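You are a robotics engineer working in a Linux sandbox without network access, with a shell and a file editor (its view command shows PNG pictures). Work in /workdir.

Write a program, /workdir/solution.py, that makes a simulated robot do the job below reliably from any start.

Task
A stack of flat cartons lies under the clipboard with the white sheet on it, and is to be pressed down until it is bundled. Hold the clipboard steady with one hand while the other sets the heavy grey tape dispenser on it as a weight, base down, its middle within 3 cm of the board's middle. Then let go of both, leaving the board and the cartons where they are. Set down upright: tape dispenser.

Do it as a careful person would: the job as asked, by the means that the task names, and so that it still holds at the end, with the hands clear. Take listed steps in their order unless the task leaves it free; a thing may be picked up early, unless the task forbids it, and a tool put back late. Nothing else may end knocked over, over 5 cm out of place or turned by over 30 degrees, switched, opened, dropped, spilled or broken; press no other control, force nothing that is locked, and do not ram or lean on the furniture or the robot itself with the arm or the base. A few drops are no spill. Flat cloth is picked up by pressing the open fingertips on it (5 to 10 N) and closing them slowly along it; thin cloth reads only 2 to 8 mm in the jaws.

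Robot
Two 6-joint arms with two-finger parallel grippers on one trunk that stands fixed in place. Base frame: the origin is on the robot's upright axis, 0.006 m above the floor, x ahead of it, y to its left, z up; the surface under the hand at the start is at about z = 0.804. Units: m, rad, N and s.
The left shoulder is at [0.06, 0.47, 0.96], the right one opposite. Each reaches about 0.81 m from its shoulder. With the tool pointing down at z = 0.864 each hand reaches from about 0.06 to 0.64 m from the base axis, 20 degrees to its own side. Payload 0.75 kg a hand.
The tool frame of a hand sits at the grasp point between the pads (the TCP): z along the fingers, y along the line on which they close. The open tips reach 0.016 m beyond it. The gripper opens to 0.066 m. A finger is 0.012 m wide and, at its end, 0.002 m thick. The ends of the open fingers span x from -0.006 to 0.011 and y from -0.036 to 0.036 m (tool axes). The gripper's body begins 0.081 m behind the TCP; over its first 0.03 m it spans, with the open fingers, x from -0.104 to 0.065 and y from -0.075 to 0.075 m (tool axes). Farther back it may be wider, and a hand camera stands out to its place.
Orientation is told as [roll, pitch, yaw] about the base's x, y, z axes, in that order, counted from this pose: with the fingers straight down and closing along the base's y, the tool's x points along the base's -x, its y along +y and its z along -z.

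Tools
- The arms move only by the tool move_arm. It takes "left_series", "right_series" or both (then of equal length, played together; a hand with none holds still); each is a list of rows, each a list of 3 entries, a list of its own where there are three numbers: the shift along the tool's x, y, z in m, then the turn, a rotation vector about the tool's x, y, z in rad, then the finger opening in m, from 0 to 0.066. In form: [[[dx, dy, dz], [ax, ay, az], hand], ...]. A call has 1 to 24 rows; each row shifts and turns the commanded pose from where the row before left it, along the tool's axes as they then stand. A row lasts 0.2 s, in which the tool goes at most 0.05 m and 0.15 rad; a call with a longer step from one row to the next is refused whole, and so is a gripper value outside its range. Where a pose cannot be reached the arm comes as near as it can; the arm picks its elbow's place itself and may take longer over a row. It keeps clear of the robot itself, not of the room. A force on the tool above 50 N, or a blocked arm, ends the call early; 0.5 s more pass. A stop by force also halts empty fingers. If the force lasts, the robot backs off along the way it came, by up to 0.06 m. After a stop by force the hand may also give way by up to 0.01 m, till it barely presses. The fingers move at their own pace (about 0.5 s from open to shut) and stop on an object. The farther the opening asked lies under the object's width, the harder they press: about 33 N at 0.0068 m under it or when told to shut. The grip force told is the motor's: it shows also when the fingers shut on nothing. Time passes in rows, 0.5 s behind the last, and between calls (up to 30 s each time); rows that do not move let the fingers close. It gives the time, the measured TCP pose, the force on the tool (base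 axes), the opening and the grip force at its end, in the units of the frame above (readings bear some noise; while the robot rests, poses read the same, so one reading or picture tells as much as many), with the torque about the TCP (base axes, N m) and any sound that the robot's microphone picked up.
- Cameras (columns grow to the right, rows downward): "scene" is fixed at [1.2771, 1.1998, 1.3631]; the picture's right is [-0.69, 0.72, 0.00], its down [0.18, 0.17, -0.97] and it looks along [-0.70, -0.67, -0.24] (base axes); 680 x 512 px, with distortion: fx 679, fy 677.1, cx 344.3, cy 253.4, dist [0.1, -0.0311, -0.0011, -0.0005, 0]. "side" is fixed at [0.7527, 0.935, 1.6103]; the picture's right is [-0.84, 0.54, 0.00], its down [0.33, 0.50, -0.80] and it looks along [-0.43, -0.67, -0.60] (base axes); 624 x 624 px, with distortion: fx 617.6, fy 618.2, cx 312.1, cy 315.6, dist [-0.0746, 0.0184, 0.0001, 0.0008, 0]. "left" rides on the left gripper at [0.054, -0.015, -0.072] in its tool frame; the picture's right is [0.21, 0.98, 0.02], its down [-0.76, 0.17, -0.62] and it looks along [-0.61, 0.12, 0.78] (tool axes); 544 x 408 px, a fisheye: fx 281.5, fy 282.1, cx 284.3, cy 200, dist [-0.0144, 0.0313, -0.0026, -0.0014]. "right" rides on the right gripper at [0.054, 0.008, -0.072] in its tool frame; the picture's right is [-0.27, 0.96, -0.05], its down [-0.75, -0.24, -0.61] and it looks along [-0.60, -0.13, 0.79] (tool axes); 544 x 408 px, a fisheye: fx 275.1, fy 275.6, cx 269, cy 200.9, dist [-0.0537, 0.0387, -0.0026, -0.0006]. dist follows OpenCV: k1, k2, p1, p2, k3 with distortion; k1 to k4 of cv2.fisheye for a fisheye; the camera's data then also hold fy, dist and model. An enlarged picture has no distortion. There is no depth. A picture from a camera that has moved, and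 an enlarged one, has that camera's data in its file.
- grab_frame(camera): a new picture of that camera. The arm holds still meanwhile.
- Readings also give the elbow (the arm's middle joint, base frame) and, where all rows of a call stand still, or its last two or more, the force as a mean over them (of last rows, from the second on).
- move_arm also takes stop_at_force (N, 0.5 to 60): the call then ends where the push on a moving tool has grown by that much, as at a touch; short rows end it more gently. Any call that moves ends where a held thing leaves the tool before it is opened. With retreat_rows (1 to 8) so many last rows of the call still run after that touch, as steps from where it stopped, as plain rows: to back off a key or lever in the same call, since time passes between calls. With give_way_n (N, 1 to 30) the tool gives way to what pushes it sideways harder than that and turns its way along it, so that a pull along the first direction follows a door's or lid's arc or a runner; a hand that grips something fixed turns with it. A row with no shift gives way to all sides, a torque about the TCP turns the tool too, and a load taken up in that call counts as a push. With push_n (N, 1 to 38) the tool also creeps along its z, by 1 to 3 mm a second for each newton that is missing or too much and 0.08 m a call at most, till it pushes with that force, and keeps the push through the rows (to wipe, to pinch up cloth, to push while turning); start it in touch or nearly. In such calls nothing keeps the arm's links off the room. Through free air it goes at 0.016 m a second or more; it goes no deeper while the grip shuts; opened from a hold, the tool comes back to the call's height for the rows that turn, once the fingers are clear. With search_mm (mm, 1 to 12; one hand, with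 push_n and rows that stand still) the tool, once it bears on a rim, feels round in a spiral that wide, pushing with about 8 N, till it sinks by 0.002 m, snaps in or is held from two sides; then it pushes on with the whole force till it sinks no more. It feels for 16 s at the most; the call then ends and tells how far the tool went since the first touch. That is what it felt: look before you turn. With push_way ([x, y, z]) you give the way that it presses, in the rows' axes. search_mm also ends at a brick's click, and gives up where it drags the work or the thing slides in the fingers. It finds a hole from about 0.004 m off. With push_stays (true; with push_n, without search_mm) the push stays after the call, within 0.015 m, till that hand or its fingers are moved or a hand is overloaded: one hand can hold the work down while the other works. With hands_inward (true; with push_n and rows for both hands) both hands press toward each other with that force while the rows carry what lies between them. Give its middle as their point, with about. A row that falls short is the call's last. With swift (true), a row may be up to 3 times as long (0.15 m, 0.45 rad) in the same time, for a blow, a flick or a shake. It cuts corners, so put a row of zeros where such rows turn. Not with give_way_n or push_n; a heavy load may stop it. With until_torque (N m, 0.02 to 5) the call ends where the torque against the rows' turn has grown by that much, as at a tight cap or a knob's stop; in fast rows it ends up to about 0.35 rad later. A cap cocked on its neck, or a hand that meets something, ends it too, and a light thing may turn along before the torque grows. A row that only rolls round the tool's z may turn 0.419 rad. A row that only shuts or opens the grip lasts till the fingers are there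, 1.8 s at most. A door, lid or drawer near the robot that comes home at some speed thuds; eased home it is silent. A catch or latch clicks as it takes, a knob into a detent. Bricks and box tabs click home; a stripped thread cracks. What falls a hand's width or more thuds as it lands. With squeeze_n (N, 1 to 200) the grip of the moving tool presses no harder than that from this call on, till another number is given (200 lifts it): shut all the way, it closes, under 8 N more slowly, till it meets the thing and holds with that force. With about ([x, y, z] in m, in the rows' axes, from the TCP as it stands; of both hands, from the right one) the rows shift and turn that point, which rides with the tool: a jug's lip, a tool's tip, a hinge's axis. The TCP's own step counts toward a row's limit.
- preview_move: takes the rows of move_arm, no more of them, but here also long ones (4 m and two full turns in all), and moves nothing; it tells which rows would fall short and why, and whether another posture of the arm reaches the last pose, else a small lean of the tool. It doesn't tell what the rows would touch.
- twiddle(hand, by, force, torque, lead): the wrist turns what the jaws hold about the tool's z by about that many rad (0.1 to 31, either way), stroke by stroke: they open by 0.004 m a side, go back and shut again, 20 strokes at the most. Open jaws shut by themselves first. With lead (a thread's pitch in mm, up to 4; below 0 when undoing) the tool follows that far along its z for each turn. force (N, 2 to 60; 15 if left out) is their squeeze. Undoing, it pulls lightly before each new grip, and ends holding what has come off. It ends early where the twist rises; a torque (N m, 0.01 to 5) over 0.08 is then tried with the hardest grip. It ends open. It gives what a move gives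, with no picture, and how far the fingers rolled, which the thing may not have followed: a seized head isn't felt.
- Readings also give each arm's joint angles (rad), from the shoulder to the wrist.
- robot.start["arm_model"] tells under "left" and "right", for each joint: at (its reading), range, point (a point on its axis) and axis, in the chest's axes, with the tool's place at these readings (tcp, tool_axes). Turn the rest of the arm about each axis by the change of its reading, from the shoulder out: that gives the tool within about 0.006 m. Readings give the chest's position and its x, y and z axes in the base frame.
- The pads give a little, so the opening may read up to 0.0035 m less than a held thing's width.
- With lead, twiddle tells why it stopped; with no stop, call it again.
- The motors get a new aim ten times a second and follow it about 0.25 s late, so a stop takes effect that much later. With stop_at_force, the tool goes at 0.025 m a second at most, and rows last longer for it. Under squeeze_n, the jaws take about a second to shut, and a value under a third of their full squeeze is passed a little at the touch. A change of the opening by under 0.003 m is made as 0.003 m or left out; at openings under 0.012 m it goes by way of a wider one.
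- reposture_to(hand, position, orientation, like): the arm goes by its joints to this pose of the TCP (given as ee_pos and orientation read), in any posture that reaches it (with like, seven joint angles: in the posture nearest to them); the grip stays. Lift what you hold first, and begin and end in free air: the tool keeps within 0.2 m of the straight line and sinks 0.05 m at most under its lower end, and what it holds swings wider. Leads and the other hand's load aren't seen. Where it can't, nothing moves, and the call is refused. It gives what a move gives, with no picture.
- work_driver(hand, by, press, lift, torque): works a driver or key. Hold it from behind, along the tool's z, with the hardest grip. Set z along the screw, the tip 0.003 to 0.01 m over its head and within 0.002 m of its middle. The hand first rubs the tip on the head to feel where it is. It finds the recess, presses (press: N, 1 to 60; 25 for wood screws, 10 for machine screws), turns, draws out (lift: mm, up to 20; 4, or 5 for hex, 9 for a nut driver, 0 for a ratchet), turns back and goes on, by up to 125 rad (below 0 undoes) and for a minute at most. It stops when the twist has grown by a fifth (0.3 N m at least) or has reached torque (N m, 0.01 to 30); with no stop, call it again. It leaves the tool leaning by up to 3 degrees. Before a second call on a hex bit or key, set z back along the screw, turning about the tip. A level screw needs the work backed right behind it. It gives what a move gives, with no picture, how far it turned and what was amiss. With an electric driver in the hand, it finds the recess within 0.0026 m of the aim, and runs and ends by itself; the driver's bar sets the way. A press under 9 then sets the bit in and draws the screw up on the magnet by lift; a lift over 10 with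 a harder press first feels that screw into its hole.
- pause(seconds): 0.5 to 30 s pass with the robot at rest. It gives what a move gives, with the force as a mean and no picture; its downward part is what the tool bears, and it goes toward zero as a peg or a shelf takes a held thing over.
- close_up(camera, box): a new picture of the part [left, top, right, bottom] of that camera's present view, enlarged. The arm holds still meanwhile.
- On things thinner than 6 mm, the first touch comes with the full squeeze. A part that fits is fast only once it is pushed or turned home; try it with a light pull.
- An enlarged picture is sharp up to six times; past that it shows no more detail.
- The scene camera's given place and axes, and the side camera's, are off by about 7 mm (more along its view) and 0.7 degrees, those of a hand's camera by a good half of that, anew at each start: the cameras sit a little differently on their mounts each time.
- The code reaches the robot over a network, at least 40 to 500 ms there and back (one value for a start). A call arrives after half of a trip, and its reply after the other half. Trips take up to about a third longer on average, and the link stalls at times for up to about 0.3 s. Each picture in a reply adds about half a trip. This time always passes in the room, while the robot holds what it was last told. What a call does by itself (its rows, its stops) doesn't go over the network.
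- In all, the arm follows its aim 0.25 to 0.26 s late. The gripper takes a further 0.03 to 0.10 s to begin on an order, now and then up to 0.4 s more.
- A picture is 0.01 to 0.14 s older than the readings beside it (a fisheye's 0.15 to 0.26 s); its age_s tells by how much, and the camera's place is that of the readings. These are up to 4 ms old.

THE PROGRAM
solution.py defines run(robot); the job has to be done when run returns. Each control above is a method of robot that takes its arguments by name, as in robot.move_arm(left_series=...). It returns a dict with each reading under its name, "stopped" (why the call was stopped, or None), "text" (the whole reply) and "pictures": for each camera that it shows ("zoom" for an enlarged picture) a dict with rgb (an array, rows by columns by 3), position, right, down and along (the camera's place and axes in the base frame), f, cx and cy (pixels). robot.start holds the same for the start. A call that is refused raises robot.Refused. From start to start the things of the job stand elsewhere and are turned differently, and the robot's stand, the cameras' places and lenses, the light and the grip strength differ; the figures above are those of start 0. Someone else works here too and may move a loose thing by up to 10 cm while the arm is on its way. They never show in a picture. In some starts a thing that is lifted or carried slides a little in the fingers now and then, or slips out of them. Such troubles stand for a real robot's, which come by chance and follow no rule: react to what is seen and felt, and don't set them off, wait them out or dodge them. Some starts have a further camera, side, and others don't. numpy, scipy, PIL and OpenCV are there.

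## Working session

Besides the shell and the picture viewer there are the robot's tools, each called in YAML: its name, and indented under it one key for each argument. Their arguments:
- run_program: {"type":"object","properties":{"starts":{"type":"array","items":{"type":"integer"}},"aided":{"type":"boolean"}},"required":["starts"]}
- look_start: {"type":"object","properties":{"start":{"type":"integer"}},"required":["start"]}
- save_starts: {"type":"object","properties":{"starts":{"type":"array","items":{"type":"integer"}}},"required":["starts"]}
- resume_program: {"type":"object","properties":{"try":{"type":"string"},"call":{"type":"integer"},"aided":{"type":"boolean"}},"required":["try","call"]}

Start 0 reads:
time: 0.0
left_ee_pos: [0.3263, 0.7198, 1.0716]
left_orientation: [-0.026, 0.026, 0.0]
left_force: [-0.2, -0.2, -0.1]
left_wrist_torque: [0.04, -0.01, 0.04]
left_width: 0.066
left_gripper_force: 0.0
left_joint angles: [-0.754, 0.045, 0.0, 1.478, 0.0, 1.656, -0.754]
left_elbow: [0.113, 0.52, 1.257]
right_ee_pos: [0.2717, -0.1022, 1.081]
right_orientation: [-0.011, 0.004, 0.0]
right_force: [-0.1, 0.8, 1.1]
right_wrist_torque: [-0.01, 0.05, -0.02]
right_width: 0.066
right_gripper_force: 0.0
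right_joint angles: [1.049, 0.243, 0.0, 1.182, -0.002, 1.728, 1.049]
right_elbow: [0.1249, -0.357, 1.2369]
chest position: [0.0, 0.0, 0.9601]
chest axes: [[1.0, -0.0003, 0.0], [0.0003, 1.0, 0.0], [0.0, 0.0, 1.0]]
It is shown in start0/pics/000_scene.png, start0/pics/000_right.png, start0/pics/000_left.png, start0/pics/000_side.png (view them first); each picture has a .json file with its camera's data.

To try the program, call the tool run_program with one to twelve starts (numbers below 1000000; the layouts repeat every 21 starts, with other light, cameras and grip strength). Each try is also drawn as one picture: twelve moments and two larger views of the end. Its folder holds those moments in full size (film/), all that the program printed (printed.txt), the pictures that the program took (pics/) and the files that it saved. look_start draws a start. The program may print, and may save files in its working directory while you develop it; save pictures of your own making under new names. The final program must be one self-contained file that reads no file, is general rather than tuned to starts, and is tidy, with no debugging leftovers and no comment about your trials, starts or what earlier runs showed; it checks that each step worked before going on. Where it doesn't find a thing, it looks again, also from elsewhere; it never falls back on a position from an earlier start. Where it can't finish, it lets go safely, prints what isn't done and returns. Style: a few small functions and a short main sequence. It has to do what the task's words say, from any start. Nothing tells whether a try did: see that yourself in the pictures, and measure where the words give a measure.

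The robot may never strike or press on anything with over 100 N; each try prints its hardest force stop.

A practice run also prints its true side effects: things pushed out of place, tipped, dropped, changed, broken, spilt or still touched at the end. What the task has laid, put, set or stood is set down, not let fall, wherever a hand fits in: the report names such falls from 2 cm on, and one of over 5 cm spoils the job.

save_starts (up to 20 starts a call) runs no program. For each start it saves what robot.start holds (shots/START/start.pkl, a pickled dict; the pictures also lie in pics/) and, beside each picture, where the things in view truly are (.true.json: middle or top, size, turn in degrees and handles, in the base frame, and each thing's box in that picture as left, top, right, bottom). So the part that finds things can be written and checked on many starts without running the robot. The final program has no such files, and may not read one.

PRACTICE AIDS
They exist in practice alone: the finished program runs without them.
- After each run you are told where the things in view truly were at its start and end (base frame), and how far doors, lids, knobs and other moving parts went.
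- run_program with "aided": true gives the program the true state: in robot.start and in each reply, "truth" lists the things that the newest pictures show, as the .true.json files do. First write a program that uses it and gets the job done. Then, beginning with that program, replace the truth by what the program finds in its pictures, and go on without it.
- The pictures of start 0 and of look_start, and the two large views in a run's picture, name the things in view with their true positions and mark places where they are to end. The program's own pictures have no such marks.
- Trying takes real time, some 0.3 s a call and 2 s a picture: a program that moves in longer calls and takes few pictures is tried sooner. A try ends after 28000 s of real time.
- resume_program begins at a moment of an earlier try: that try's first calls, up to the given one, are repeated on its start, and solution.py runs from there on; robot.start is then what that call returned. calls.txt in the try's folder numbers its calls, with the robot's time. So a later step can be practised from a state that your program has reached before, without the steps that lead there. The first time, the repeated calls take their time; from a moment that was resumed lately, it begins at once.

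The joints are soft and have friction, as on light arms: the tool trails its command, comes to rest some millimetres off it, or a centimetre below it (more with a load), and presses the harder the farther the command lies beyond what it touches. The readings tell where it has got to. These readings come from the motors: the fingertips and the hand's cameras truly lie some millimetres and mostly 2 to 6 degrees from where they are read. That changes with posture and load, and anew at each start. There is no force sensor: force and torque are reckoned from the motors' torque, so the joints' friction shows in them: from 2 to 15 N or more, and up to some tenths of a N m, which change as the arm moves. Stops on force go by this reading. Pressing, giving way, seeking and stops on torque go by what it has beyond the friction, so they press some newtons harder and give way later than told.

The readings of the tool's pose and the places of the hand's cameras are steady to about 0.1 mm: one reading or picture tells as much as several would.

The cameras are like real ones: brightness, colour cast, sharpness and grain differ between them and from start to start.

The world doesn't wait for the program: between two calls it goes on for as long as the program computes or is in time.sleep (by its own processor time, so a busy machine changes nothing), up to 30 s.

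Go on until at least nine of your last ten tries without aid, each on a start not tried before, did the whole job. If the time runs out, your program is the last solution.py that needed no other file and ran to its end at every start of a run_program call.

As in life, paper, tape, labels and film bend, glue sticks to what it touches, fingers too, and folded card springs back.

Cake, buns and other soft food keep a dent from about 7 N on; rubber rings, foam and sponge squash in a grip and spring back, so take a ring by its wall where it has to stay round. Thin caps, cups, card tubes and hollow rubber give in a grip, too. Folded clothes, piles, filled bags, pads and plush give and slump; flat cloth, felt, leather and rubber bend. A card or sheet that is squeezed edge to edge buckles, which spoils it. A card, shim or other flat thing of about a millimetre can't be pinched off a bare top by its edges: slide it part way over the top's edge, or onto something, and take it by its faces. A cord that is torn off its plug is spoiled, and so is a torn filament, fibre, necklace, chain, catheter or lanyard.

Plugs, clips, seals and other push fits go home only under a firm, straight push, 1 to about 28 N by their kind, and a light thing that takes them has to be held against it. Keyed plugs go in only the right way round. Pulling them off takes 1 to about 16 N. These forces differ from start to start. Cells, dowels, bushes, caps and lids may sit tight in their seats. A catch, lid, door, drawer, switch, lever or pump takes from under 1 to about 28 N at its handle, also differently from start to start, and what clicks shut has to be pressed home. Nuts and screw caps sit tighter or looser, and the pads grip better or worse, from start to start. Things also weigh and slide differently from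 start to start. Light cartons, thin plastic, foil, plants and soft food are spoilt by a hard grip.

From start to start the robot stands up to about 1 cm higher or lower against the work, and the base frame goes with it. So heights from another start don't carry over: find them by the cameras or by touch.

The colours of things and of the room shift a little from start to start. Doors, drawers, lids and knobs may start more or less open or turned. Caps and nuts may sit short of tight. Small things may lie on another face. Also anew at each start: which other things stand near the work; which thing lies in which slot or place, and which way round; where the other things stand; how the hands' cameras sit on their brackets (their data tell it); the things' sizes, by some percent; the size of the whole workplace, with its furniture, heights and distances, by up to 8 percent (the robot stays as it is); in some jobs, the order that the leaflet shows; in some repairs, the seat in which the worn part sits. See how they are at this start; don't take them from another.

```bash
cd /workdir; ls -laR . | head -50; cat start0/pics/*.json
```

```text
.:
total 16
drwxr-xr-x  4 agent agent 4096 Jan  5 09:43 .
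drwxr-xr-x 22 root  root  4096 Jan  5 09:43 ..
drwxr-xr-x  2 agent agent 4096 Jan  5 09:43 pics
drwxr-xr-x  3 agent agent 4096 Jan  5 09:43 start0

./pics:
total 8
drwxr-xr-x 2 agent agent 4096 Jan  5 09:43 .
drwxr-xr-x 4 agent agent 4096 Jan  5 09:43 ..

./start0:
total 12
drwxr-xr-x 3 agent agent 4096 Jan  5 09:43 .
drwxr-xr-x 4 agent agent 4096 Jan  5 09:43 ..
drwxr-xr-x 2 agent agent 4096 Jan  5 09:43 pics

./start0/pics:
total 1440
drwxr-xr-x 2 agent agent   4096 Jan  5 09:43 .
drwxr-xr-x 3 agent agent   4096 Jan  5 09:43 ..
-rw-r--r-- 1 agent agent    277 Jan  1  1970 000_left.json
-rw-r--r-- 1 agent agent 319554 Jan  1  1970 000_left.png
-rw-r--r-- 1 agent agent    276 Jan  1  1970 000_right.json
-rw-r--r-- 1 agent agent 243185 Jan  1  1970 000_right.png
-rw-r--r-- 1 agent agent    274 Jan  1  1970 000_scene.json
-rw-r--r-- 1 agent agent 405667 Jan  1  1970 000_scene.png
-rw-r--r-- 1 agent agent    273 Jan  1  1970 000_side.json
-rw-r--r-- 1 agent agent 469635 Jan  1  1970 000_side.png
{"position": [0.2745, 0.7064, 1.1447], "right": [-0.2065, 0.9778, -0.0366], "down": [0.7794, 0.1869, 0.5979], "along": [0.5915, 0.0949, -0.8007], "f": 281.5, "cx": 284.3, "cy": 200.0, "fy": 282.1, "dist": [-0.0144, 0.0313, -0.0026, -0.0014], "model": "fisheye", "age_s": 0.189}{"position": [0.2184, -0.0923, 1.1532], "right": [0.2748, 0.9609, 0.0335], "down": [0.7537, -0.2369, 0.613], "along": [0.597, -0.1433, -0.7894], "f": 275.1, "cx": 269.0, "cy": 200.9, "fy": 275.6, "dist": [-0.0537, 0.0387, -0.0026, -0.0006], "model": "fisheye", "age_s": 0.169}{"position": [1.2771, 1.1998, 1.3631], "right": [-0.6892, 0.7246, 0.0], "down": [0.177, 0.1684, -0.9697], "along": [-0.7026, -0.6683, -0.2443], "f": 679.0, "cx": 344.3, "cy": 253.4, "fy": 677.1, "dist": [0.1, -0.0311, -0.0011, -0.0005, 0],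 "model": "radial", "age_s": 0.079}{"position": [0.7527, 0.935, 1.6103], "right": [-0.8397, 0.5431, 0.0], "down": [0.3264, 0.5047, -0.7992], "along": [-0.4341, -0.6711, -0.601], "f": 617.6, "cx": 312.1, "cy": 315.6, "fy": 618.2, "dist": [-0.0746, 0.0184, 0.0001, 0.0008, 0], "model": "radial", "age_s": 0.08}
```

View /workdir/start0/pics/000_scene.png

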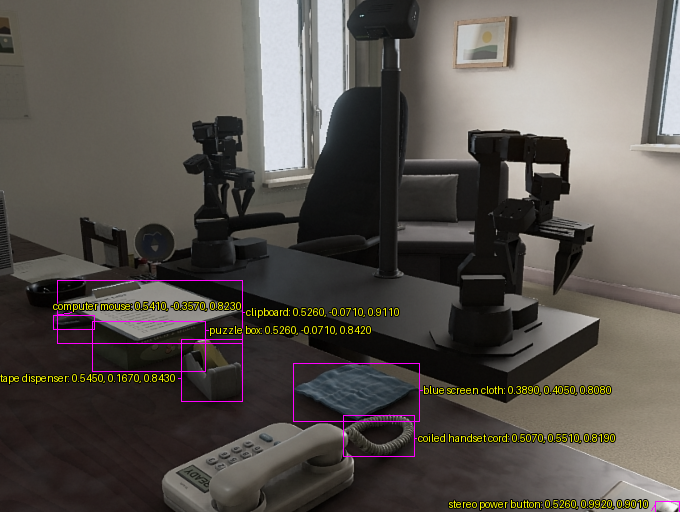

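View /workdir/start0/pics/000_right.png

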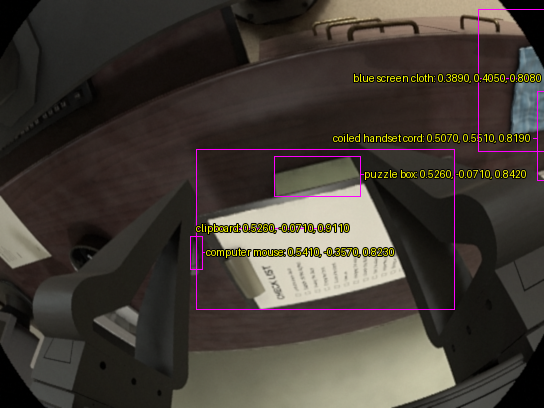

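View /workdir/start0/pics/000_left.png

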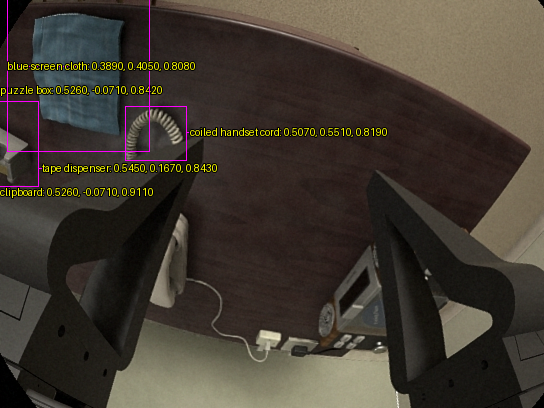

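View /workdir/start0/pics/000_side.png

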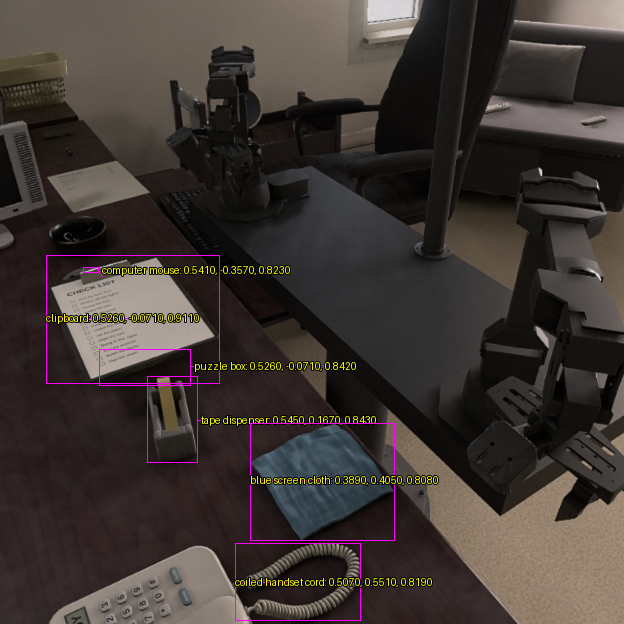

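save_starts:
  starts: [0,1,2,3,4,5,6,7,8,9,10,11,12,13,14,15,16,17,18,19]

```text
shots/0: start.pkl, pics/000_scene.true.json, pics/000_right.true.json, pics/000_left.true.json, pics/000_side.true.json
shots/1: start.pkl, pics/000_scene.true.json, pics/000_right.true.json, pics/000_left.true.json, pics/000_side.true.json
shots/2: start.pkl, pics/000_scene.true.json, pics/000_right.true.json, pics/000_left.true.json, pics/000_side.true.json
shots/3: start.pkl, pics/000_scene.true.json, pics/000_right.true.json, pics/000_left.true.json, pics/000_side.true.json
shots/4: start.pkl, pics/000_scene.true.json, pics/000_right.true.json, pics/000_left.true.json, pics/000_side.true.json
shots/5: start.pkl, pics/000_scene.true.json, pics/000_right.true.json, pics/000_left.true.json, pics/000_side.true.json
shots/6: start.pkl, pics/000_scene.true.json, pics/000_right.true.json, pics/000_left.true.json, pics/000_side.true.json
shots/7: start.pkl, pics/000_scene.true.json, pics/000_right.true.json, pics/000_left.true.json, pics/000_side.true.json
shots/8: start.pkl, pics/000_scene.true.json, pics/000_right.true.json, pics/000_left.true.json, pics/000_side.true.json
shots/9: start.pkl, pics/000_scene.true.json, pics/000_right.true.json, pics/000_left.true.json, pics/000_side.true.json
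shots/10: start.pkl, pics/000_scene.true.json, pics/000_right.true.json, pics/000_left.true.json, pics/000_side.true.json
shots/11: start.pkl, pics/000_scene.true.json, pics/000_right.true.json, pics/000_left.true.json, pics/000_side.true.json
shots/12: start.pkl, pics/000_scene.true.json, pics/000_right.true.json, pics/000_left.true.json, pics/000_side.true.json
shots/13: start.pkl, pics/000_scene.true.json, pics/000_right.true.json, pics/000_left.true.json, pics/000_side.true.json
shots/14: start.pkl, pics/000_scene.true.json, pics/000_right.true.json, pics/000_left.true.json, pics/000_side.true.json
shots/15: start.pkl, pics/000_scene.true.json, pics/000_right.true.json, pics/000_left.true.json, pics/000_side.true.json
shots/16: start.pkl, pics/000_scene.true.json, pics/000_right.true.json, pics/000_left.true.json, pics/000_side.true.json
shots/17: start.pkl, pics/000_scene.true.json, pics/000_right.true.json, pics/000_left.true.json, pics/000_side.true.json
shots/18: start.pkl, pics/000_scene.true.json, pics/000_right.true.json, pics/000_left.true.json, pics/000_side.true.json
shots/19: start.pkl, pics/000_scene.true.json, pics/000_right.true.json, pics/000_left.true.json, pics/000_side.true.json
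```

```bash
cd /workdir; ls shots/0 shots/0/pics; cat shots/0/pics/000_scene.true.json; echo; python3 -c "
import pickle
d=pickle.load(open('shots/0/start.pkl','rb'))
for k,v in d.items():
    if k=='pictures':
        for c,p in v.items(): print(c,{a:(b if a!='rgb' else b.shape) for a,b in p.items()})
    else: print(k,repr(v))
"; nproc; free -g; python3 -c "import cv2,scipy,numpy,sys;print(cv2.__version__,scipy.__version__,numpy.__version__,sys.version)"; pip list 2>/dev/null
```

```text
shots/0:
pics
start.pkl

shots/0/pics:
000_left.json
000_left.png
000_left.true.json
000_right.json
000_right.png
000_right.true.json
000_scene.json
000_scene.png
000_scene.true.json
000_side.json
000_side.png
000_side.true.json
{"time_s": 0.0, "things": [{"name": "tape dispenser", "centre": [0.545, 0.167, 0.843], "size": [0.162, 0.063, 0.078], "yaw": -105.0, "tilt": 0, "foot_top_z": [0.804, 0.882], "box": [181, 339, 242, 401]}, {"name": "clipboard", "centre": [0.526, -0.071, 0.911], "size": [0.246, 0.345, 0.019], "yaw": 178.0, "tilt": 0, "foot_top_z": [0.901, 0.92], "box": [57, 280, 242, 343]}, {"name": "puzzle box", "centre": [0.526, -0.071, 0.842], "size": [0.183, 0.14, 0.076], "yaw": 178.0, "tilt": 0, "foot_top_z": [0.804, 0.879], "box": [92, 321, 205, 371]}, {"name": "coiled handset cord", "centre": [0.507, 0.551, 0.819], "corners": [[0.594, 0.505, 0.816], [0.605, 0.57, 0.869], [0.445, 0.582, 0.815], [0.436, 0.531, 0.811]], "top_z": 0.869, "box": [343, 415, 414, 456]}, {"name": "stereo power button", "centre": [0.526, 0.992, 0.901], "handles": [[0.526, 0.992, 0.903]], "moves": "slides", "axis": [0.0, 0.0, -1.0], "now": -0.0, "shut_open": [0.0, 0.002], "box": [655, 501, 679, 518]}, {"name": "blue screen cloth", "centre": [0.389, 0.405, 0.808], "corners": [[0.306, 0.328, 0.807], [0.47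, 0.323, 0.807], [0.477, 0.487, 0.808], [0.311, 0.493, 0.807]], "top_z": 0.812, "own_corners": [[0.477, 0.487, 0.808], [0.311, 0.493, 0.807], [0.306, 0.328, 0.807], [0.47, 0.323, 0.807]], "lies_open": 1.0, "box": [293, 363, 419, 421]}, {"name": "computer mouse", "centre": [0.541, -0.357, 0.823], "size": [0.064, 0.118, 0.038], "yaw": -110.0, "tilt": 0, "foot_top_z": [0.804, 0.842], "box": [53, 315, 94, 329]}]}
stopped None
text 'time: 0.0\nleft_ee_pos: [0.3263, 0.7198, 1.0716]\nleft_orientation: [-0.026, 0.026, 0.0]\nleft_force: [-0.2, -0.2, -0.1]\nleft_wrist_torque: [0.04, -0.01, 0.04]\nleft_width: 0.066\nleft_gripper_force: 0.0\nleft_joint angles: [-0.754, 0.045, 0.0, 1.478, 0.0, 1.656, -0.754]\nleft_elbow: [0.113, 0.52, 1.257]\nright_ee_pos: [0.2717, -0.1022, 1.081]\nright_orientation: [-0.011, 0.004, 0.0]\nright_force: [-0.1, 0.8, 1.1]\nright_wrist_torque: [-0.01, 0.05, -0.02]\nright_width: 0.066\nright_gripper_force: 0.0\nright_joint angles: [1.049, 0.243, 0.0, 1.182, -0.002, 1.728, 1.049]\nright_elbow: [0.1249, -0.357, 1.2369]\nchest position: [0.0, 0.0, 0.9601]\nchest axes: [[1.0, -0.0003, 0.0], [0.0003, 1.0, 0.0], [0.0, 0.0, 1.0]]'
time 0.0
left_ee_pos [0.3263, 0.7198, 1.0716]
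left_orientation [-0.026, 0.026, 0.0]
left_force [-0.2, -0.2, -0.1]
left_wrist_torque [0.04, -0.01, 0.04]
left_width 0.066
left_gripper_force 0.0
left_joint angles [-0.754, 0.045, 0.0, 1.478, 0.0, 1.656, -0.754]
left_elbow [0.113, 0.52, 1.257]
right_ee_pos [0.2717, -0.1022, 1.081]
right_orientation [-0.011, 0.004, 0.0]
right_force [-0.1, 0.8, 1.1]
right_wrist_torque [-0.01, 0.05, -0.02]
right_width 0.066
right_gripper_force 0.0
right_joint angles [1.049, 0.243, 0.0, 1.182, -0.002, 1.728, 1.049]
right_elbow [0.1249, -0.357, 1.2369]
chest position [0.0, 0.0, 0.9601]
chest axes [[1.0, -0.0003, 0.0], [0.0003, 1.0, 0.0], [0.0, 0.0, 1.0]]
scene {'position': array([1.2771, 1.1998, 1.3631]), 'right': array([-0.6892,  0.7246,  0.    ]), 'down': array([ 0.177 ,  0.1684, -0.9697]), 'along': array([-0.7026, -0.6683, -0.2443]), 'f': 679.0, 'cx': 344.3, 'cy': 253.4, 'fy': 677.1, 'dist': array([ 0.1   , -0.0311, -0.0011, -0.0005,  0.    ]), 'model': 'radial', 'age_s': 0.079, 'rgb': (512, 680, 3)}
right {'position': array([ 0.2184, -0.0923,  1.1532]), 'right': array([0.2748, 0.9609, 0.0335]), 'down': array([ 0.7537, -0.2369,  0.613 ]), 'along': array([ 0.597 , -0.1433, -0.7894]), 'f': 275.1, 'cx': 269.0, 'cy': 200.9, 'fy': 275.6, 'dist': array([-0.0537,  0.0387, -0.0026, -0.0006]), 'model': 'fisheye', 'age_s': 0.169, 'rgb': (408, 544, 3)}
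left {'position': array([0.2745, 0.7064, 1.1447]), 'right': array([-0.2065,  0.9778, -0.0366]), 'down': array([0.7794, 0.1869, 0.5979]), 'along': array([ 0.5915,  0.0949, -0.8007]), 'f': 281.5, 'cx': 284.3, 'cy': 200.0, 'fy': 282.1, 'dist': array([-0.0144,  0.0313, -0.0026, -0.0014]), 'model': 'fisheye', 'age_s': 0.189, 'rgb': (408, 544, 3)}
side {'position': array([0.7527, 0.935 , 1.6103]), 'right': array([-0.8397,  0.5431,  0.    ]), 'down': array([ 0.3264,  0.5047, -0.7992]), 'along': array([-0.4341, -0.6711, -0.601 ]), 'f': 617.6, 'cx': 312.1, 'cy': 315.6, 'fy': 618.2, 'dist': array([-0.0746,  0.0184,  0.0001,  0.0008,  0.    ]), 'model': 'radial', 'age_s': 0.08, 'rgb': (624, 624, 3)}
arm_model {'left': {'at': [-0.75363, 0.04503, 0.00017, 1.47829, -0.00035, 1.65562, -0.75363], 'range': [[-3.05433, 3.05433], [-1.81514, 1.22173], [0.0, 0.0], [0.03491, 3.10669], [-3.05433, 3.05433], [-1.8326, 2.19911], [-3.05433, 3.05433]], 'point': [[0.06, 0.47, -0.048], [0.06, 0.47, 0.0], [0.06, 0.47, 0.0], [0.1132, 0.5199, 0.297], [0.2589, 0.6567, 0.3065], [0.3317, 0.725, 0.3112], [0.3289, 0.7224, 0.2066]], 'axis': [[0.0, 0.0, -1.0], [-0.6843, 0.7292, 0.0], [0.0, 0.0, 0.0], [-0.6843, 0.7292, 0.0], [-0.7284, -0.6835, -0.0474], [-0.6843, 0.7292, 0.0004], [0.0275, 0.0253, 0.9993]], 'slides': [False, False, False, False, False, False, False], 'tcp': [0.3263, 0.7199, 0.1116], 'tool_axes': [[-0.9996, -0.0005, 0.0268], [-0.0012, 0.9997, -0.0253], [-0.0267, -0.0253, -0.9993]]}, 'right': {'at': [1.04947, 0.24278, 0.0, 1.18106, -0.00105, 1.72857, 1.04859], 'range': [[-3.05433, 3.05433], [-1.81514, 1.22173], [0.0, 0.0], [0.03491, 3.10669], [-3.05433, 3.05433], [-1.8326, 2.19911], [-3.05433, 3.05433]], 'point': [[0.06, -0.47, -0.0481], [0.06, -0.47, 0.0], [0.06, -0.47, 0.0], [0.1247, -0.3573, 0.2769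], [0.2233, -0.1858, 0.3062], [0.2725, -0.1, 0.3208], [0.2721, -0.101, 0.2161]], 'axis': [[0.0, 0.0, 1.0], [-0.8671, 0.4981, 0.0], [0.0, 0.0, 0.0], [-0.8671, 0.4981, 0.0], [0.4927, 0.8578, 0.1464], [-0.8671, 0.4982, -0.0011], [-0.0045, -0.0099, -0.9999]], 'slides': [False, False, False, False, False, False, False], 'tcp': [0.2717, -0.102, 0.1211], 'tool_axes': [[-1.0, 0.0002, 0.0037], [0.0002, 1.0, -0.0099], [-0.0037, -0.0099, -0.9999]]}}
2
               total        used        free      shared  buff/cache   available
Mem:               3           0           3           0           0           3
Swap:              0           0           0
4.12.0 1.16.1 2.3.5 3.13.15 (main, Aug  5 2026, 12:25:43) [GCC 15.3.0]
```

```bash
cd /workdir; for i in $(seq 0 19); do ls shots/$i/pics | grep png | tr '\n' ' '; echo; done
```

```text
000_left.png 000_right.png 000_scene.png 000_side.png 
000_left.png 000_right.png 000_scene.png 000_side.png 
000_left.png 000_right.png 000_scene.png 000_side.png 
000_left.png 000_right.png 000_scene.png 000_side.png 
000_left.png 000_right.png 000_scene.png 000_side.png 
000_left.png 000_right.png 000_scene.png 000_side.png 
000_left.png 000_right.png 000_scene.png 000_side.png 
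000_left.png 000_right.png 000_scene.png 000_side.png 
000_left.png 000_right.png 000_scene.png 000_side.png 
000_left.png 000_right.png 000_scene.png 000_side.png 
000_left.png 000_right.png 000_scene.png 000_side.png 
000_left.png 000_right.png 000_scene.png 000_side.png 
000_left.png 000_right.png 000_scene.png 000_side.png 
000_left.png 000_right.png 000_scene.png 000_side.png 
000_left.png 000_right.png 000_scene.png 000_side.png 
000_left.png 000_right.png 000_scene.png 000_side.png 
000_left.png 000_right.png 000_scene.png 000_side.png 
000_left.png 000_right.png 000_scene.png 000_side.png 
000_left.png 000_right.png 000_scene.png 000_side.png 
000_left.png 000_right.png 000_scene.png 000_side.png 
```

```bash
cd /workdir; mkdir -p dev; cat > dev/summ.py <<'E'
import pickle,json,glob,sys,numpy as np
from PIL import Image, ImageDraw
ss=[int(a) for a in sys.argv[1:]]
for s in ss:
    d=pickle.load(open(f'shots/{s}/start.pkl','rb'))
    T={}
    for f in glob.glob(f'shots/{s}/pics/*.true.json'):
        for t in json.load(open(f))['things']: T[t['name']]=t
    print('==',s,list(d['pictures']),'L',d['left_ee_pos'],d['left_orientation'],'R',d['right_ee_pos'],d['right_orientation'],'scene',d['pictures']['scene']['position'],'side',d['pictures'].get('side',{}).get('position'), d['arm_model']['left']['point'][1], d['chest position'])
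    for n in ['tape dispenser','clipboard','puzzle box']:
        t=T.pop(n,None)
        print('   ',n,t and (t['centre'],t.get('size'),t.get('yaw'),t.get('tilt'),t.get('foot_top_z')))
    print('    others',[(n,t['centre']) for n,t in T.items()])
E
python3 dev/summ.py $(seq 0 19)
cat > dev/mont.py <<'E'
import sys
from PIL import Image, ImageDraw
def mont(files,out,cols,w):
    ims=[Image.open(f).convert('RGB') if isinstance(f,str) else f for f in files]
    h=int(max(i.size[1]*w/i.size[0] for i in ims))
    M=Image.new('RGB',(cols*w,h*((len(ims)+cols-1)//cols)))
    for k,i in enumerate(ims):
        i=i.resize((w,int(i.size[1]*w/i.size[0])),Image.LANCZOS)
        if isinstance(files[k],str): ImageDraw.Draw(i).text((3,3),files[k][-40:],fill=(255,255,0))
        M.paste(i,((k%cols)*w,(k//cols)*h))
    M.save(out)
if __name__=='__main__':
    mont(sys.argv[4:],sys.argv[1],int(sys.argv[2]),int(sys.argv[3]))
E
python3 dev/mont.py dev/scene.png 4 500 $(for i in $(seq 0 19); do echo shots/$i/pics/000_scene.png; done)
python3 dev/mont.py dev/side.png 5 400 $(for i in $(seq 0 19); do echo shots/$i/pics/000_side.png; done)
```

```text
== 0 ['scene', 'right', 'left', 'side'] L [0.3263, 0.7198, 1.0716] [-0.026, 0.026, 0.0] R [0.2717, -0.1022, 1.081] [-0.011, 0.004, 0.0] scene [1.2771 1.1998 1.3631] side [0.7527 0.935  1.6103] [0.06, 0.47, 0.0] [0.0, 0.0, 0.9601]
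    tape dispenser ([0.545, 0.167, 0.843], [0.162, 0.063, 0.078], -105.0, 0, [0.804, 0.882])
    clipboard ([0.526, -0.071, 0.911], [0.246, 0.345, 0.019], 178.0, 0, [0.901, 0.92])
    puzzle box ([0.526, -0.071, 0.842], [0.183, 0.14, 0.076], 178.0, 0, [0.804, 0.879])
    others [('coiled handset cord', [0.507, 0.551, 0.819]), ('stereo power button', [0.526, 0.992, 0.901]), ('blue screen cloth', [0.389, 0.405, 0.808]), ('computer mouse', [0.541, -0.357, 0.823])]
== 1 ['scene', 'right', 'left', 'side'] L [0.3258, 0.1389, 1.034] [0.012, 0.009, -0.002] R [0.311, -0.17, 1.0655] [-0.009, 0.009, 0.0] scene [0.7718 0.656  1.1463] side [ 1.0526 -0.1588  1.3253] [0.06, 0.47, 0.0] [-0.0, -0.0, 0.96]
    tape dispenser ([0.531, 0.169, 0.759], [0.144, 0.056, 0.069], -111.0, 0, [0.725, 0.794])
    clipboard ([0.477, -0.081, 0.82], [0.219, 0.307, 0.017], 175.0, 0, [0.811, 0.828])
    puzzle box ([0.477, -0.081, 0.758], [0.163, 0.125, 0.067], 175.0, 0, [0.725, 0.792])
    others [('blue screen cloth', [0.374, 0.347, 0.728]), ('computer mouse', [0.467, -0.341, 0.742]), ('left mouse button', [0.492, -0.333, 0.745]), ('mouse wheel', [0.492, -0.347, 0.746]), ('right mouse button', [0.486, -0.36, 0.745]), ('second binder clip lever', [0.403, -0.456, 0.748]), ('binder clip', [0.403, -0.451, 0.738]), ('black dish', [0.422, -0.457, 0.745]), ('first binder clip lever', [0.442, -0.458, 0.748])]
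== 2 ['scene', 'right', 'left', 'side'] L [0.3134, 0.1662, 1.0669] [0.011, 0.007, 0.0] R [0.3955, -0.136, 0.9683] [-0.012, 0.007, 0.0] scene [0.139  0.5853 1.1704] side [0.7411 0.2328 1.4733] [0.06, 0.47, 0.0] [-0.0001, -0.0, 0.96]
    tape dispenser ([0.467, 0.111, 0.728], [0.138, 0.053, 0.066], -98.0, 0, [0.695, 0.761])
    clipboard ([0.49, -0.049, 0.786], [0.21, 0.295, 0.017], 179.0, 0, [0.778, 0.794])
    puzzle box ([0.49, -0.049, 0.727], [0.157, 0.12, 0.064], 179.0, 0, [0.695, 0.759])
    others [('left mouse button', [0.509, -0.282, 0.714]), ('computer mouse', [0.486, -0.291, 0.711]), ('mouse wheel', [0.51, -0.295, 0.716]), ('right mouse button', [0.505, -0.308, 0.714]), ('second binder clip lever', [0.439, -0.412, 0.717]), ('binder clip', [0.478, -0.417, 0.707]), ('first binder clip lever', [0.477, -0.412, 0.717]), ('black dish', [0.458, -0.412, 0.715]), ('note card box', [0.715, -0.167, 0.757]), ('blue screen cloth', [0.366, 0.355, 0.698]), ('red jar lid', [0.703, 0.096, 0.786]), ('keyboard esc key', [0.207, -0.358, 0.635])]
== 3 ['scene', 'right', 'left', 'side'] L [0.3251, 0.141, 1.0608] [0.01, 0.007, -0.002] R [0.3352, -0.1126, 1.0043] [-0.012, 0.009, 0.002] scene [1.0018 0.4206 1.2323] side [ 0.9394 -0.251   1.3823] [0.06, 0.47, 0.0] [-0.0, 0.0001, 0.9602]
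    tape dispenser ([0.502, 0.246, 0.737], [0.14, 0.054, 0.067], -83.0, 0, [0.703, 0.77])
    clipboard ([0.451, -0.073, 0.795], [0.213, 0.298, 0.017], 178.0, 0, [0.787, 0.804])
    puzzle box ([0.451, -0.073, 0.736], [0.158, 0.121, 0.065], 178.0, 0, [0.703, 0.768])
    others [('left mouse button', [0.451, -0.307, 0.723]), ('computer mouse', [0.43, -0.322, 0.72]), ('mouse wheel', [0.455, -0.321, 0.724]), ('right mouse button', [0.453, -0.334, 0.723]), ('blue screen cloth', [0.332, 0.339, 0.707]), ('second binder clip lever', [0.394, -0.44, 0.725]), ('binder clip', [0.393, -0.435, 0.716]), ('first binder clip lever', [0.432, -0.44, 0.725]), ('black dish', [0.412, -0.44, 0.723])]
== 4 ['scene', 'right', 'left', 'side'] L [0.4, 0.2804, 1.0676] [0.007, 0.007, 0.0] R [0.2845, -0.0559, 1.0621] [-0.01, 0.005, 0.002] scene [ 0.6992 -0.6085  1.1179] side [1.097  0.2643 1.3123] [0.06, 0.47, 0.0] [-0.0001, 0.0001, 0.9601]
    tape dispenser ([0.518, 0.33, 0.736], [0.142, 0.055, 0.068], -85.0, 0, [0.702, 0.77])
    clipboard ([0.496, -0.031, 0.796], [0.215, 0.302, 0.017], -179.0, 0, [0.787, 0.804])
    puzzle box ([0.496, -0.031, 0.735], [0.161, 0.123, 0.066], -179.0, 0, [0.702, 0.768])
    others [('blue screen cloth', [0.356, 0.379, 0.706]), ('telephone flash key', [0.59, 0.44, 0.736]), ('coiled handset cord', [0.454, 0.511, 0.715]), ('telephone hash key', [0.616, 0.436, 0.736]), ('telephone redial key', [0.59, 0.47, 0.736]), ('telephone number zero key', [0.616, 0.455, 0.736]), ('telephone number nine key', [0.635, 0.436, 0.736]), ('telephone star key', [0.616, 0.475, 0.736]), ('telephone number eight key', [0.635, 0.455, 0.736]), ('telephone number six key', [0.654, 0.436, 0.736]), ('telephone number seven key', [0.635, 0.475, 0.736])]
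== 5 ['scene', 'right', 'left', 'side'] L [0.276, 0.0908, 1.0555] [0.012, 0.007, -0.002] R [0.3172, -0.1576, 1.0272] [-0.012, 0.007, 0.0] scene [ 0.7339 -0.6006  1.1296] side [1.1692 0.3946 1.5545] [0.06, 0.47, 0.0] [0.0001, -0.0, 0.9599]
    tape dispenser ([0.421, 0.156, 0.747], [0.142, 0.055, 0.068], -105.0, 0, [0.713, 0.781])
    clipboard ([0.516, -0.088, 0.806], [0.216, 0.303, 0.017], 175.0, 0, [0.798, 0.815])
    puzzle box ([0.516, -0.088, 0.746], [0.161, 0.123, 0.066], 175.0, 0, [0.713, 0.779])
    others [('computer mouse', [0.481, -0.34, 0.729]), ('left mouse button', [0.503, -0.326, 0.732]), ('mouse wheel', [0.506, -0.34, 0.734]), ('right mouse button', [0.503, -0.353, 0.733]), ('second binder clip lever', [0.437, -0.457, 0.735]), ('binder clip', [0.437, -0.452, 0.725]), ('black dish', [0.456, -0.458, 0.733]), ('blue screen cloth', [0.419, 0.336, 0.716]), ('first binder clip lever', [0.476, -0.46, 0.735])]
== 6 ['scene', 'right', 'left', 'side'] L [0.3464, 0.2348, 1.0089] [0.009, 0.009, 0.0] R [0.3449, -0.0795, 1.0021] [-0.009, 0.009, 0.002] scene [0.7811 0.7727 1.2083] side [1.2389 0.2472 1.7228] [0.06, 0.47, 0.0] [0.0002, 0.0003, 0.96]
    tape dispenser ([0.591, 0.304, 0.741], [0.142, 0.055, 0.068], -91.0, 0, [0.707, 0.775])
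    clipboard ([0.524, 0.043, 0.801], [0.216, 0.304, 0.017], -177.0, 0, [0.792, 0.809])
    puzzle box ([0.524, 0.043, 0.74], [0.161, 0.123, 0.066], -177.0, 0, [0.707, 0.773])
    others [('computer mouse', [0.527, -0.211, 0.724]), ('left mouse button', [0.547, -0.194, 0.727]), ('mouse wheel', [0.552, -0.207, 0.728]), ('blue screen cloth', [0.365, 0.449, 0.71]), ('right mouse button', [0.551, -0.222, 0.727]), ('second binder clip lever', [0.501, -0.334, 0.729]), ('binder clip', [0.541, -0.336, 0.719]), ('black dish', [0.52, -0.333, 0.727]), ('first binder clip lever', [0.54, -0.331, 0.729]), ('keyboard esc key', [0.258, -0.297, 0.645]), ('keyboard tick key', [0.234, -0.297, 0.643]), ('keyboard tab key', [0.216, -0.302, 0.642])]
== 7 ['scene', 'right', 'left', 'side'] L [0.3089, 0.174, 1.0797] [0.013, 0.009, 0.0] R [0.275, -0.0917, 1.0841] [-0.012, 0.007, 0.0] scene [0.5666 0.7067 1.1301] side [0.9819 0.1425 1.3722] [0.06, 0.47, 0.0] [0.0, -0.0001, 0.9601]
    tape dispenser ([0.456, 0.188, 0.746], [0.144, 0.056, 0.069], -94.0, 0, [0.711, 0.78])
    clipboard ([0.508, -0.08, 0.806], [0.218, 0.306, 0.017], 176.0, 0, [0.797, 0.814])
    puzzle box ([0.508, -0.08, 0.745], [0.163, 0.124, 0.067], 176.0, 0, [0.711, 0.778])
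    others [('blue screen cloth', [0.398, 0.345, 0.714])]
== 8 ['scene', 'right', 'left', 'side'] L [0.386, 0.1601, 0.9769] [0.009, 0.01, 0.0] R [0.3542, -0.2221, 1.0038] [-0.009, 0.01, 0.0] scene [0.2521 0.9535 1.3317] side [0.9687 0.2813 1.2719] [0.06, 0.47, 0.0] [-0.0, -0.0001, 0.96]
    tape dispenser ([0.473, 0.126, 0.735], [0.14, 0.054, 0.067], -106.0, 0, [0.702, 0.769])
    clipboard ([0.512, -0.108, 0.794], [0.212, 0.298, 0.017], 174.0, 0, [0.786, 0.802])
    puzzle box ([0.512, -0.108, 0.734], [0.158, 0.121, 0.065], 174.0, 0, [0.702, 0.767])
    others [('blue screen cloth', [0.422, 0.31, 0.705]), ('left mouse button', [0.496, -0.341, 0.721]), ('computer mouse', [0.475, -0.355, 0.718]), ('mouse wheel', [0.5, -0.355, 0.723]), ('right mouse button', [0.497, -0.369, 0.722]), ('second binder clip lever', [0.43, -0.47, 0.724]), ('binder clip', [0.43, -0.464, 0.715]), ('black dish', [0.449, -0.471, 0.722]), ('first binder clip lever', [0.468, -0.473, 0.724]), ('coiled handset cord', [0.533, 0.428, 0.715]), ('telephone flash key', [0.658, 0.343, 0.735]), ('telephone hash key', [0.683, 0.336, 0.735]), ('telephone redial key', [0.661, 0.372, 0.735])]
== 9 ['scene', 'right', 'left', 'side'] L [0.28, 0.0772, 1.0668] [0.014, 0.007, 0.0] R [0.3776, -0.1797, 0.988] [-0.009, 0.009, 0.003] scene [0.6417 0.6483 1.108 ] side [0.8237 0.1816 1.4595] [0.06, 0.47, 0.0] [-0.0001, 0.0, 0.9599]
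    tape dispenser ([0.372, 0.166, 0.748], [0.142, 0.055, 0.068], -102.0, 0, [0.714, 0.782])
    clipboard ([0.488, -0.103, 0.807], [0.215, 0.302, 0.017], 173.0, 0, [0.799, 0.816])
    puzzle box ([0.488, -0.103, 0.747], [0.16, 0.123, 0.066], 173.0, 0, [0.714, 0.78])
    others [('left mouse button', [0.469, -0.339, 0.734]), ('computer mouse', [0.447, -0.353, 0.731]), ('mouse wheel', [0.472, -0.353, 0.735]), ('right mouse button', [0.468, -0.367, 0.734]), ('red jar lid', [0.531, -0.416, 0.807]), ('white jar', [0.531, -0.416, 0.764]), ('second binder clip lever', [0.4, -0.468, 0.736]), ('binder clip', [0.439, -0.477, 0.727]), ('first binder clip lever', [0.438, -0.472, 0.736]), ('black dish', [0.419, -0.47, 0.734]), ('blue screen cloth', [0.402, 0.322, 0.717]), ('keyboard esc key', [0.168, -0.39, 0.652])]
== 10 ['scene', 'right', 'left', 'side'] L [0.4125, 0.2843, 1.009] [0.004, 0.011, 0.0] R [0.2858, -0.0487, 1.019] [-0.014, 0.005, 0.0] scene [-0.2365  0.4554  1.0742] side [0.9671 0.0214 1.3016] [0.06, 0.47, 0.0] [-0.0001, -0.0001, 0.96]
    tape dispenser ([0.375, 0.253, 0.722], [0.139, 0.054, 0.067], -86.0, 0, [0.689, 0.756])
    clipboard ([0.487, 0.004, 0.781], [0.212, 0.297, 0.017], -176.0, 0, [0.773, 0.789])
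    puzzle box ([0.487, 0.004, 0.721], [0.158, 0.121, 0.065], -176.0, 0, [0.689, 0.754])
    others [('blue screen cloth', [0.325, 0.399, 0.692]), ('telephone flash key', [0.55, 0.473, 0.722]), ('telephone hash key', [0.577, 0.47, 0.722]), ('telephone redial key', [0.548, 0.502, 0.722]), ('telephone number zero key', [0.575, 0.489, 0.722]), ('telephone number nine key', [0.595, 0.472, 0.722]), ('coiled handset cord', [0.413, 0.534, 0.702]), ('telephone number eight key', [0.594, 0.491, 0.722]), ('telephone star key', [0.574, 0.508, 0.722]), ('telephone number six key', [0.614, 0.473, 0.722]), ('telephone number seven key', [0.592, 0.51, 0.722]), ('telephone number five key', [0.612, 0.492, 0.722]), ('telephone number three key', [0.632, 0.474, 0.722])]
== 11 ['scene', 'right', 'left', 'side'] L [0.2823, 0.2154, 1.1588] [0.009, 0.007, 0.0] R [0.2758, -0.0911, 1.061] [-0.01, 0.005, -0.002] scene [ 0.9017 -0.5093  1.2596] side [0.8361 0.6029 1.5004] [0.06, 0.47, 0.0] [0.0, 0.0002, 0.96]
    tape dispenser ([0.505, 0.322, 0.829], [0.156, 0.06, 0.075], -99.0, 0, [0.791, 0.866])
    clipboard ([0.518, -0.033, 0.894], [0.238, 0.334, 0.019], -178.0, 0, [0.885, 0.904])
    puzzle box ([0.518, -0.033, 0.828], [0.177, 0.136, 0.073], -178.0, 0, [0.791, 0.864])
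    others [('computer mouse', [0.515, -0.312, 0.81]), ('left mouse button', [0.537, -0.294, 0.813]), ('blue screen cloth', [0.353, 0.417, 0.795]), ('mouse wheel', [0.543, -0.309, 0.815]), ('right mouse button', [0.541, -0.324, 0.813])]
== 12 ['scene', 'right', 'left', 'side'] L [0.3138, 0.1658, 1.0904] [0.011, 0.007, 0.0] R [0.2627, -0.1231, 1.0898] [-0.01, 0.007, 0.002] scene [1.0557 0.3006 1.2727] side [ 0.8397 -0.3299  1.5402] [0.06, 0.47, 0.0] [0.0001, -0.0002, 0.9601]
    tape dispenser ([0.378, 0.166, 0.852], [0.161, 0.062, 0.077], -104.0, 0, [0.813, 0.891])
    clipboard ([0.538, -0.04, 0.92], [0.245, 0.344, 0.019], 179.0, 0, [0.91, 0.929])
    puzzle box ([0.538, -0.04, 0.851], [0.183, 0.14, 0.075], 179.0, 0, [0.813, 0.889])
    others [('left mouse button', [0.474, -0.312, 0.836]), ('computer mouse', [0.457, -0.336, 0.832]), ('mouse wheel', [0.484, -0.325, 0.837]), ('blue screen cloth', [0.392, 0.432, 0.817]), ('right mouse button', [0.486, -0.341, 0.836]), ('keyboard esc key', [0.209, -0.402, 0.743])]
== 13 ['scene', 'right', 'left', 'side'] L [0.174, 0.8109, 1.089] [-0.017, 0.005, 0.0] R [0.3954, -0.4701, 1.0365] [0.0, 0.009, -0.003] scene [-0.8339  0.89    1.313 ] side [1.1388 0.7272 1.7223] [0.06, 0.47, 0.0] [-0.0001, 0.0, 0.96]
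    tape dispenser ([0.039, 0.99, 0.802], [0.154, 0.06, 0.074], -17.0, 0, [0.765, 0.839])
    clipboard ([0.38, 0.878, 0.866], [0.235, 0.329, 0.019], -93.0, 0, [0.857, 0.876])
    puzzle box ([0.38, 0.878, 0.801], [0.175, 0.134, 0.072], -93.0, 0, [0.765, 0.837])
    others [('red jar lid', [0.076, 0.755, 0.866]), ('white jar', [0.076, 0.755, 0.819]), ('blue screen cloth', [-0.075, 0.753, 0.768])]
== 14 ['scene', 'right', 'left', 'side'] L [0.3044, 0.182, 1.0824] [0.009, 0.007, -0.002] R [0.3337, -0.1181, 0.988] [-0.009, 0.007, 0.0] scene [0.7809 0.5927 1.1446] side [0.4683 1.3464 1.6719] [0.06, 0.47, 0.0] [-0.0, 0.0001, 0.96]
    tape dispenser ([0.29, 0.217, 0.765], [0.146, 0.056, 0.07], -88.0, 0, [0.73, 0.8])
    clipboard ([0.472, -0.03, 0.827], [0.222, 0.311, 0.017], -178.0, 0, [0.818, 0.835])
    puzzle box ([0.472, -0.03, 0.764], [0.165, 0.126, 0.068], -178.0, 0, [0.73, 0.798])
    others [('left mouse button', [0.489, -0.274, 0.751]), ('computer mouse', [0.469, -0.291, 0.748]), ('right mouse button', [0.493, -0.302, 0.751]), ('second binder clip lever', [0.439, -0.416, 0.753]), ('binder clip', [0.438, -0.41, 0.744]), ('black dish', [0.458, -0.415, 0.751]), ('first binder clip lever', [0.479, -0.414, 0.753]), ('blue screen cloth', [0.318, 0.389, 0.734]), ('note card box', [0.642, -0.354, 0.796]), ('keyboard esc key', [0.191, -0.372, 0.667]), ('keyboard tick key', [0.167, -0.372, 0.666])]
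== 15 ['scene', 'right', 'left', 'side'] L [0.3433, 0.0872, 1.0393] [0.012, 0.009, -0.002] R [0.359, -0.2145, 1.0621] [-0.009, 0.009, 0.002] scene [0.9699 0.5291 1.0524] side [0.9591 0.1144 1.4869] [0.06, 0.47, 0.0] [-0.0001, 0.0, 0.9602]
    tape dispenser ([0.551, 0.149, 0.753], [0.145, 0.056, 0.07], -106.0, 0, [0.718, 0.788])
    clipboard ([0.525, -0.114, 0.814], [0.22, 0.309, 0.017], 174.0, 0, [0.805, 0.823])
    puzzle box ([0.525, -0.114, 0.752], [0.164, 0.126, 0.068], 174.0, 0, [0.718, 0.786])
    others [('left mouse button', [0.51, -0.356, 0.738]), ('computer mouse', [0.488, -0.37, 0.735]), ('mouse wheel', [0.514, -0.37, 0.74]), ('right mouse button', [0.511, -0.384, 0.739]), ('blue screen cloth', [0.428, 0.319, 0.722]), ('second binder clip lever', [0.443, -0.49, 0.741]), ('binder clip', [0.483, -0.498, 0.731]), ('black dish', [0.462, -0.491, 0.739]), ('first binder clip lever', [0.482, -0.492, 0.741])]
== 16 ['scene', 'right', 'left', 'side'] L [0.3193, 0.7274, 1.0758] [-0.024, 0.024, 0.0] R [0.273, -0.0981, 1.0578] [-0.012, 0.005, 0.002] scene [0.9987 0.9762 1.3621] side [1.2284 0.3742 1.6054] [0.06, 0.47, 0.0] [-0.0001, 0.0001, 0.9599]
    tape dispenser ([0.662, 0.179, 0.825], [0.157, 0.061, 0.075], -91.0, 0, [0.788, 0.863])
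    clipboard ([0.546, -0.051, 0.891], [0.238, 0.334, 0.019], 175.0, 0, [0.882, 0.9])
    puzzle box ([0.546, -0.051, 0.824], [0.177, 0.136, 0.073], 175.0, 0, [0.788, 0.861])
    others [('computer mouse', [0.455, -0.316, 0.806]), ('left mouse button', [0.483, -0.31, 0.81]), ('mouse wheel', [0.481, -0.326, 0.811]), ('right mouse button', [0.473, -0.338, 0.81]), ('coiled handset cord', [0.556, 0.55, 0.802]), ('blue screen cloth', [0.435, 0.415, 0.791]), ('keyboard esc key', [0.204, -0.381, 0.72]), ('keyboard tick key', [0.178, -0.378, 0.718])]
== 17 ['scene', 'right', 'left', 'side'] L [0.3245, 0.7209, 1.0525] [-0.024, 0.03, 0.0] R [0.3232, -0.1446, 1.0644] [-0.011, 0.007, 0.002] scene [0.9157 1.012  1.3102] side [1.1327 0.101  1.6553] [0.06, 0.47, 0.0] [-0.0001, 0.0, 0.9602]
    tape dispenser ([0.587, 0.156, 0.831], [0.157, 0.061, 0.076], -102.0, 0, [0.794, 0.869])
    clipboard ([0.539, -0.061, 0.897], [0.239, 0.336, 0.019], -177.0, 0, [0.888, 0.907])
    puzzle box ([0.539, -0.061, 0.83], [0.178, 0.136, 0.073], -177.0, 0, [0.794, 0.867])
    others [('stereo power button', [0.449, 0.968, 0.888]), ('coiled handset cord', [0.468, 0.539, 0.808]), ('stereo tuning knob', [0.463, 1.028, 0.899]), ('computer mouse', [0.558, -0.35, 0.812]), ('stereo disc lid', [0.587, 0.988, 0.889]), ('left mouse button', [0.586, -0.344, 0.816]), ('music disc', [0.586, 0.997, 0.878]), ('mouse wheel', [0.584, -0.359, 0.817]), ('blue screen cloth', [0.365, 0.388, 0.797]), ('right mouse button', [0.576, -0.373, 0.816]), ('telephone handset', [0.668, 0.571, 0.852]), ('telephone redial key', [0.62, 0.5, 0.831]), ('stereo', [0.588, 1.004, 0.96])]
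== 18 ['scene', 'right', 'left', 'side'] L [0.3751, 0.1837, 0.9734] [0.009, 0.012, 0.0] R [0.3208, -0.1502, 1.0171] [-0.011, 0.007, 0.0] scene [0.7702 0.6159 1.0541] side [ 0.9859 -0.0822  1.3153] [0.06, 0.47, 0.0] [0.0001, 0.0001, 0.9602]
    tape dispenser ([0.459, 0.153, 0.723], [0.139, 0.054, 0.067], -73.0, 0, [0.689, 0.756])
    clipboard ([0.499, -0.041, 0.781], [0.212, 0.297, 0.017], -178.0, 0, [0.773, 0.79])
    puzzle box ([0.499, -0.041, 0.722], [0.158, 0.121, 0.065], -178.0, 0, [0.689, 0.754])
    others [('blue screen cloth', [0.35, 0.359, 0.693]), ('telephone flash key', [0.578, 0.425, 0.722]), ('computer mouse', [0.547, -0.289, 0.706]), ('telephone hash key', [0.604, 0.422, 0.722]), ('coiled handset cord', [0.442, 0.491, 0.702]), ('telephone redial key', [0.577, 0.455, 0.722]), ('top desk drawer', [0.468, 0.109, 0.566]), ('telephone number zero key', [0.603, 0.441, 0.722]), ('left mouse button', [0.572, -0.287, 0.709]), ('telephone number nine key', [0.623, 0.423, 0.722]), ('right mouse button', [0.559, -0.311, 0.709]), ('mouse wheel', [0.568, -0.301, 0.71]), ('second binder clip lever', [0.47, -0.409, 0.711])]
== 19 ['scene', 'right', 'left', 'side'] L [0.2743, 0.0969, 1.0748] [0.011, 0.005, 0.0] R [0.3327, -0.1213, 1.0187] [-0.01, 0.009, 0.0] scene [0.7671 0.6516 1.1933] side [ 1.0497 -0.0477  1.4102] [0.06, 0.47, 0.0] [-0.0, 0.0001, 0.9601]
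    tape dispenser ([0.596, 0.143, 0.754], [0.143, 0.055, 0.069], -107.0, 0, [0.72, 0.788])
    clipboard ([0.522, -0.073, 0.814], [0.217, 0.305, 0.017], 177.0, 0, [0.805, 0.822])
    puzzle box ([0.522, -0.073, 0.753], [0.162, 0.124, 0.067], 177.0, 0, [0.72, 0.786])
    others [('computer mouse', [0.525, -0.327, 0.737]), ('left mouse button', [0.551, -0.326, 0.74]), ('right mouse button', [0.536, -0.35, 0.74]), ('second binder clip lever', [0.456, -0.446, 0.742]), ('red jar lid', [0.652, -0.364, 0.813])]
```

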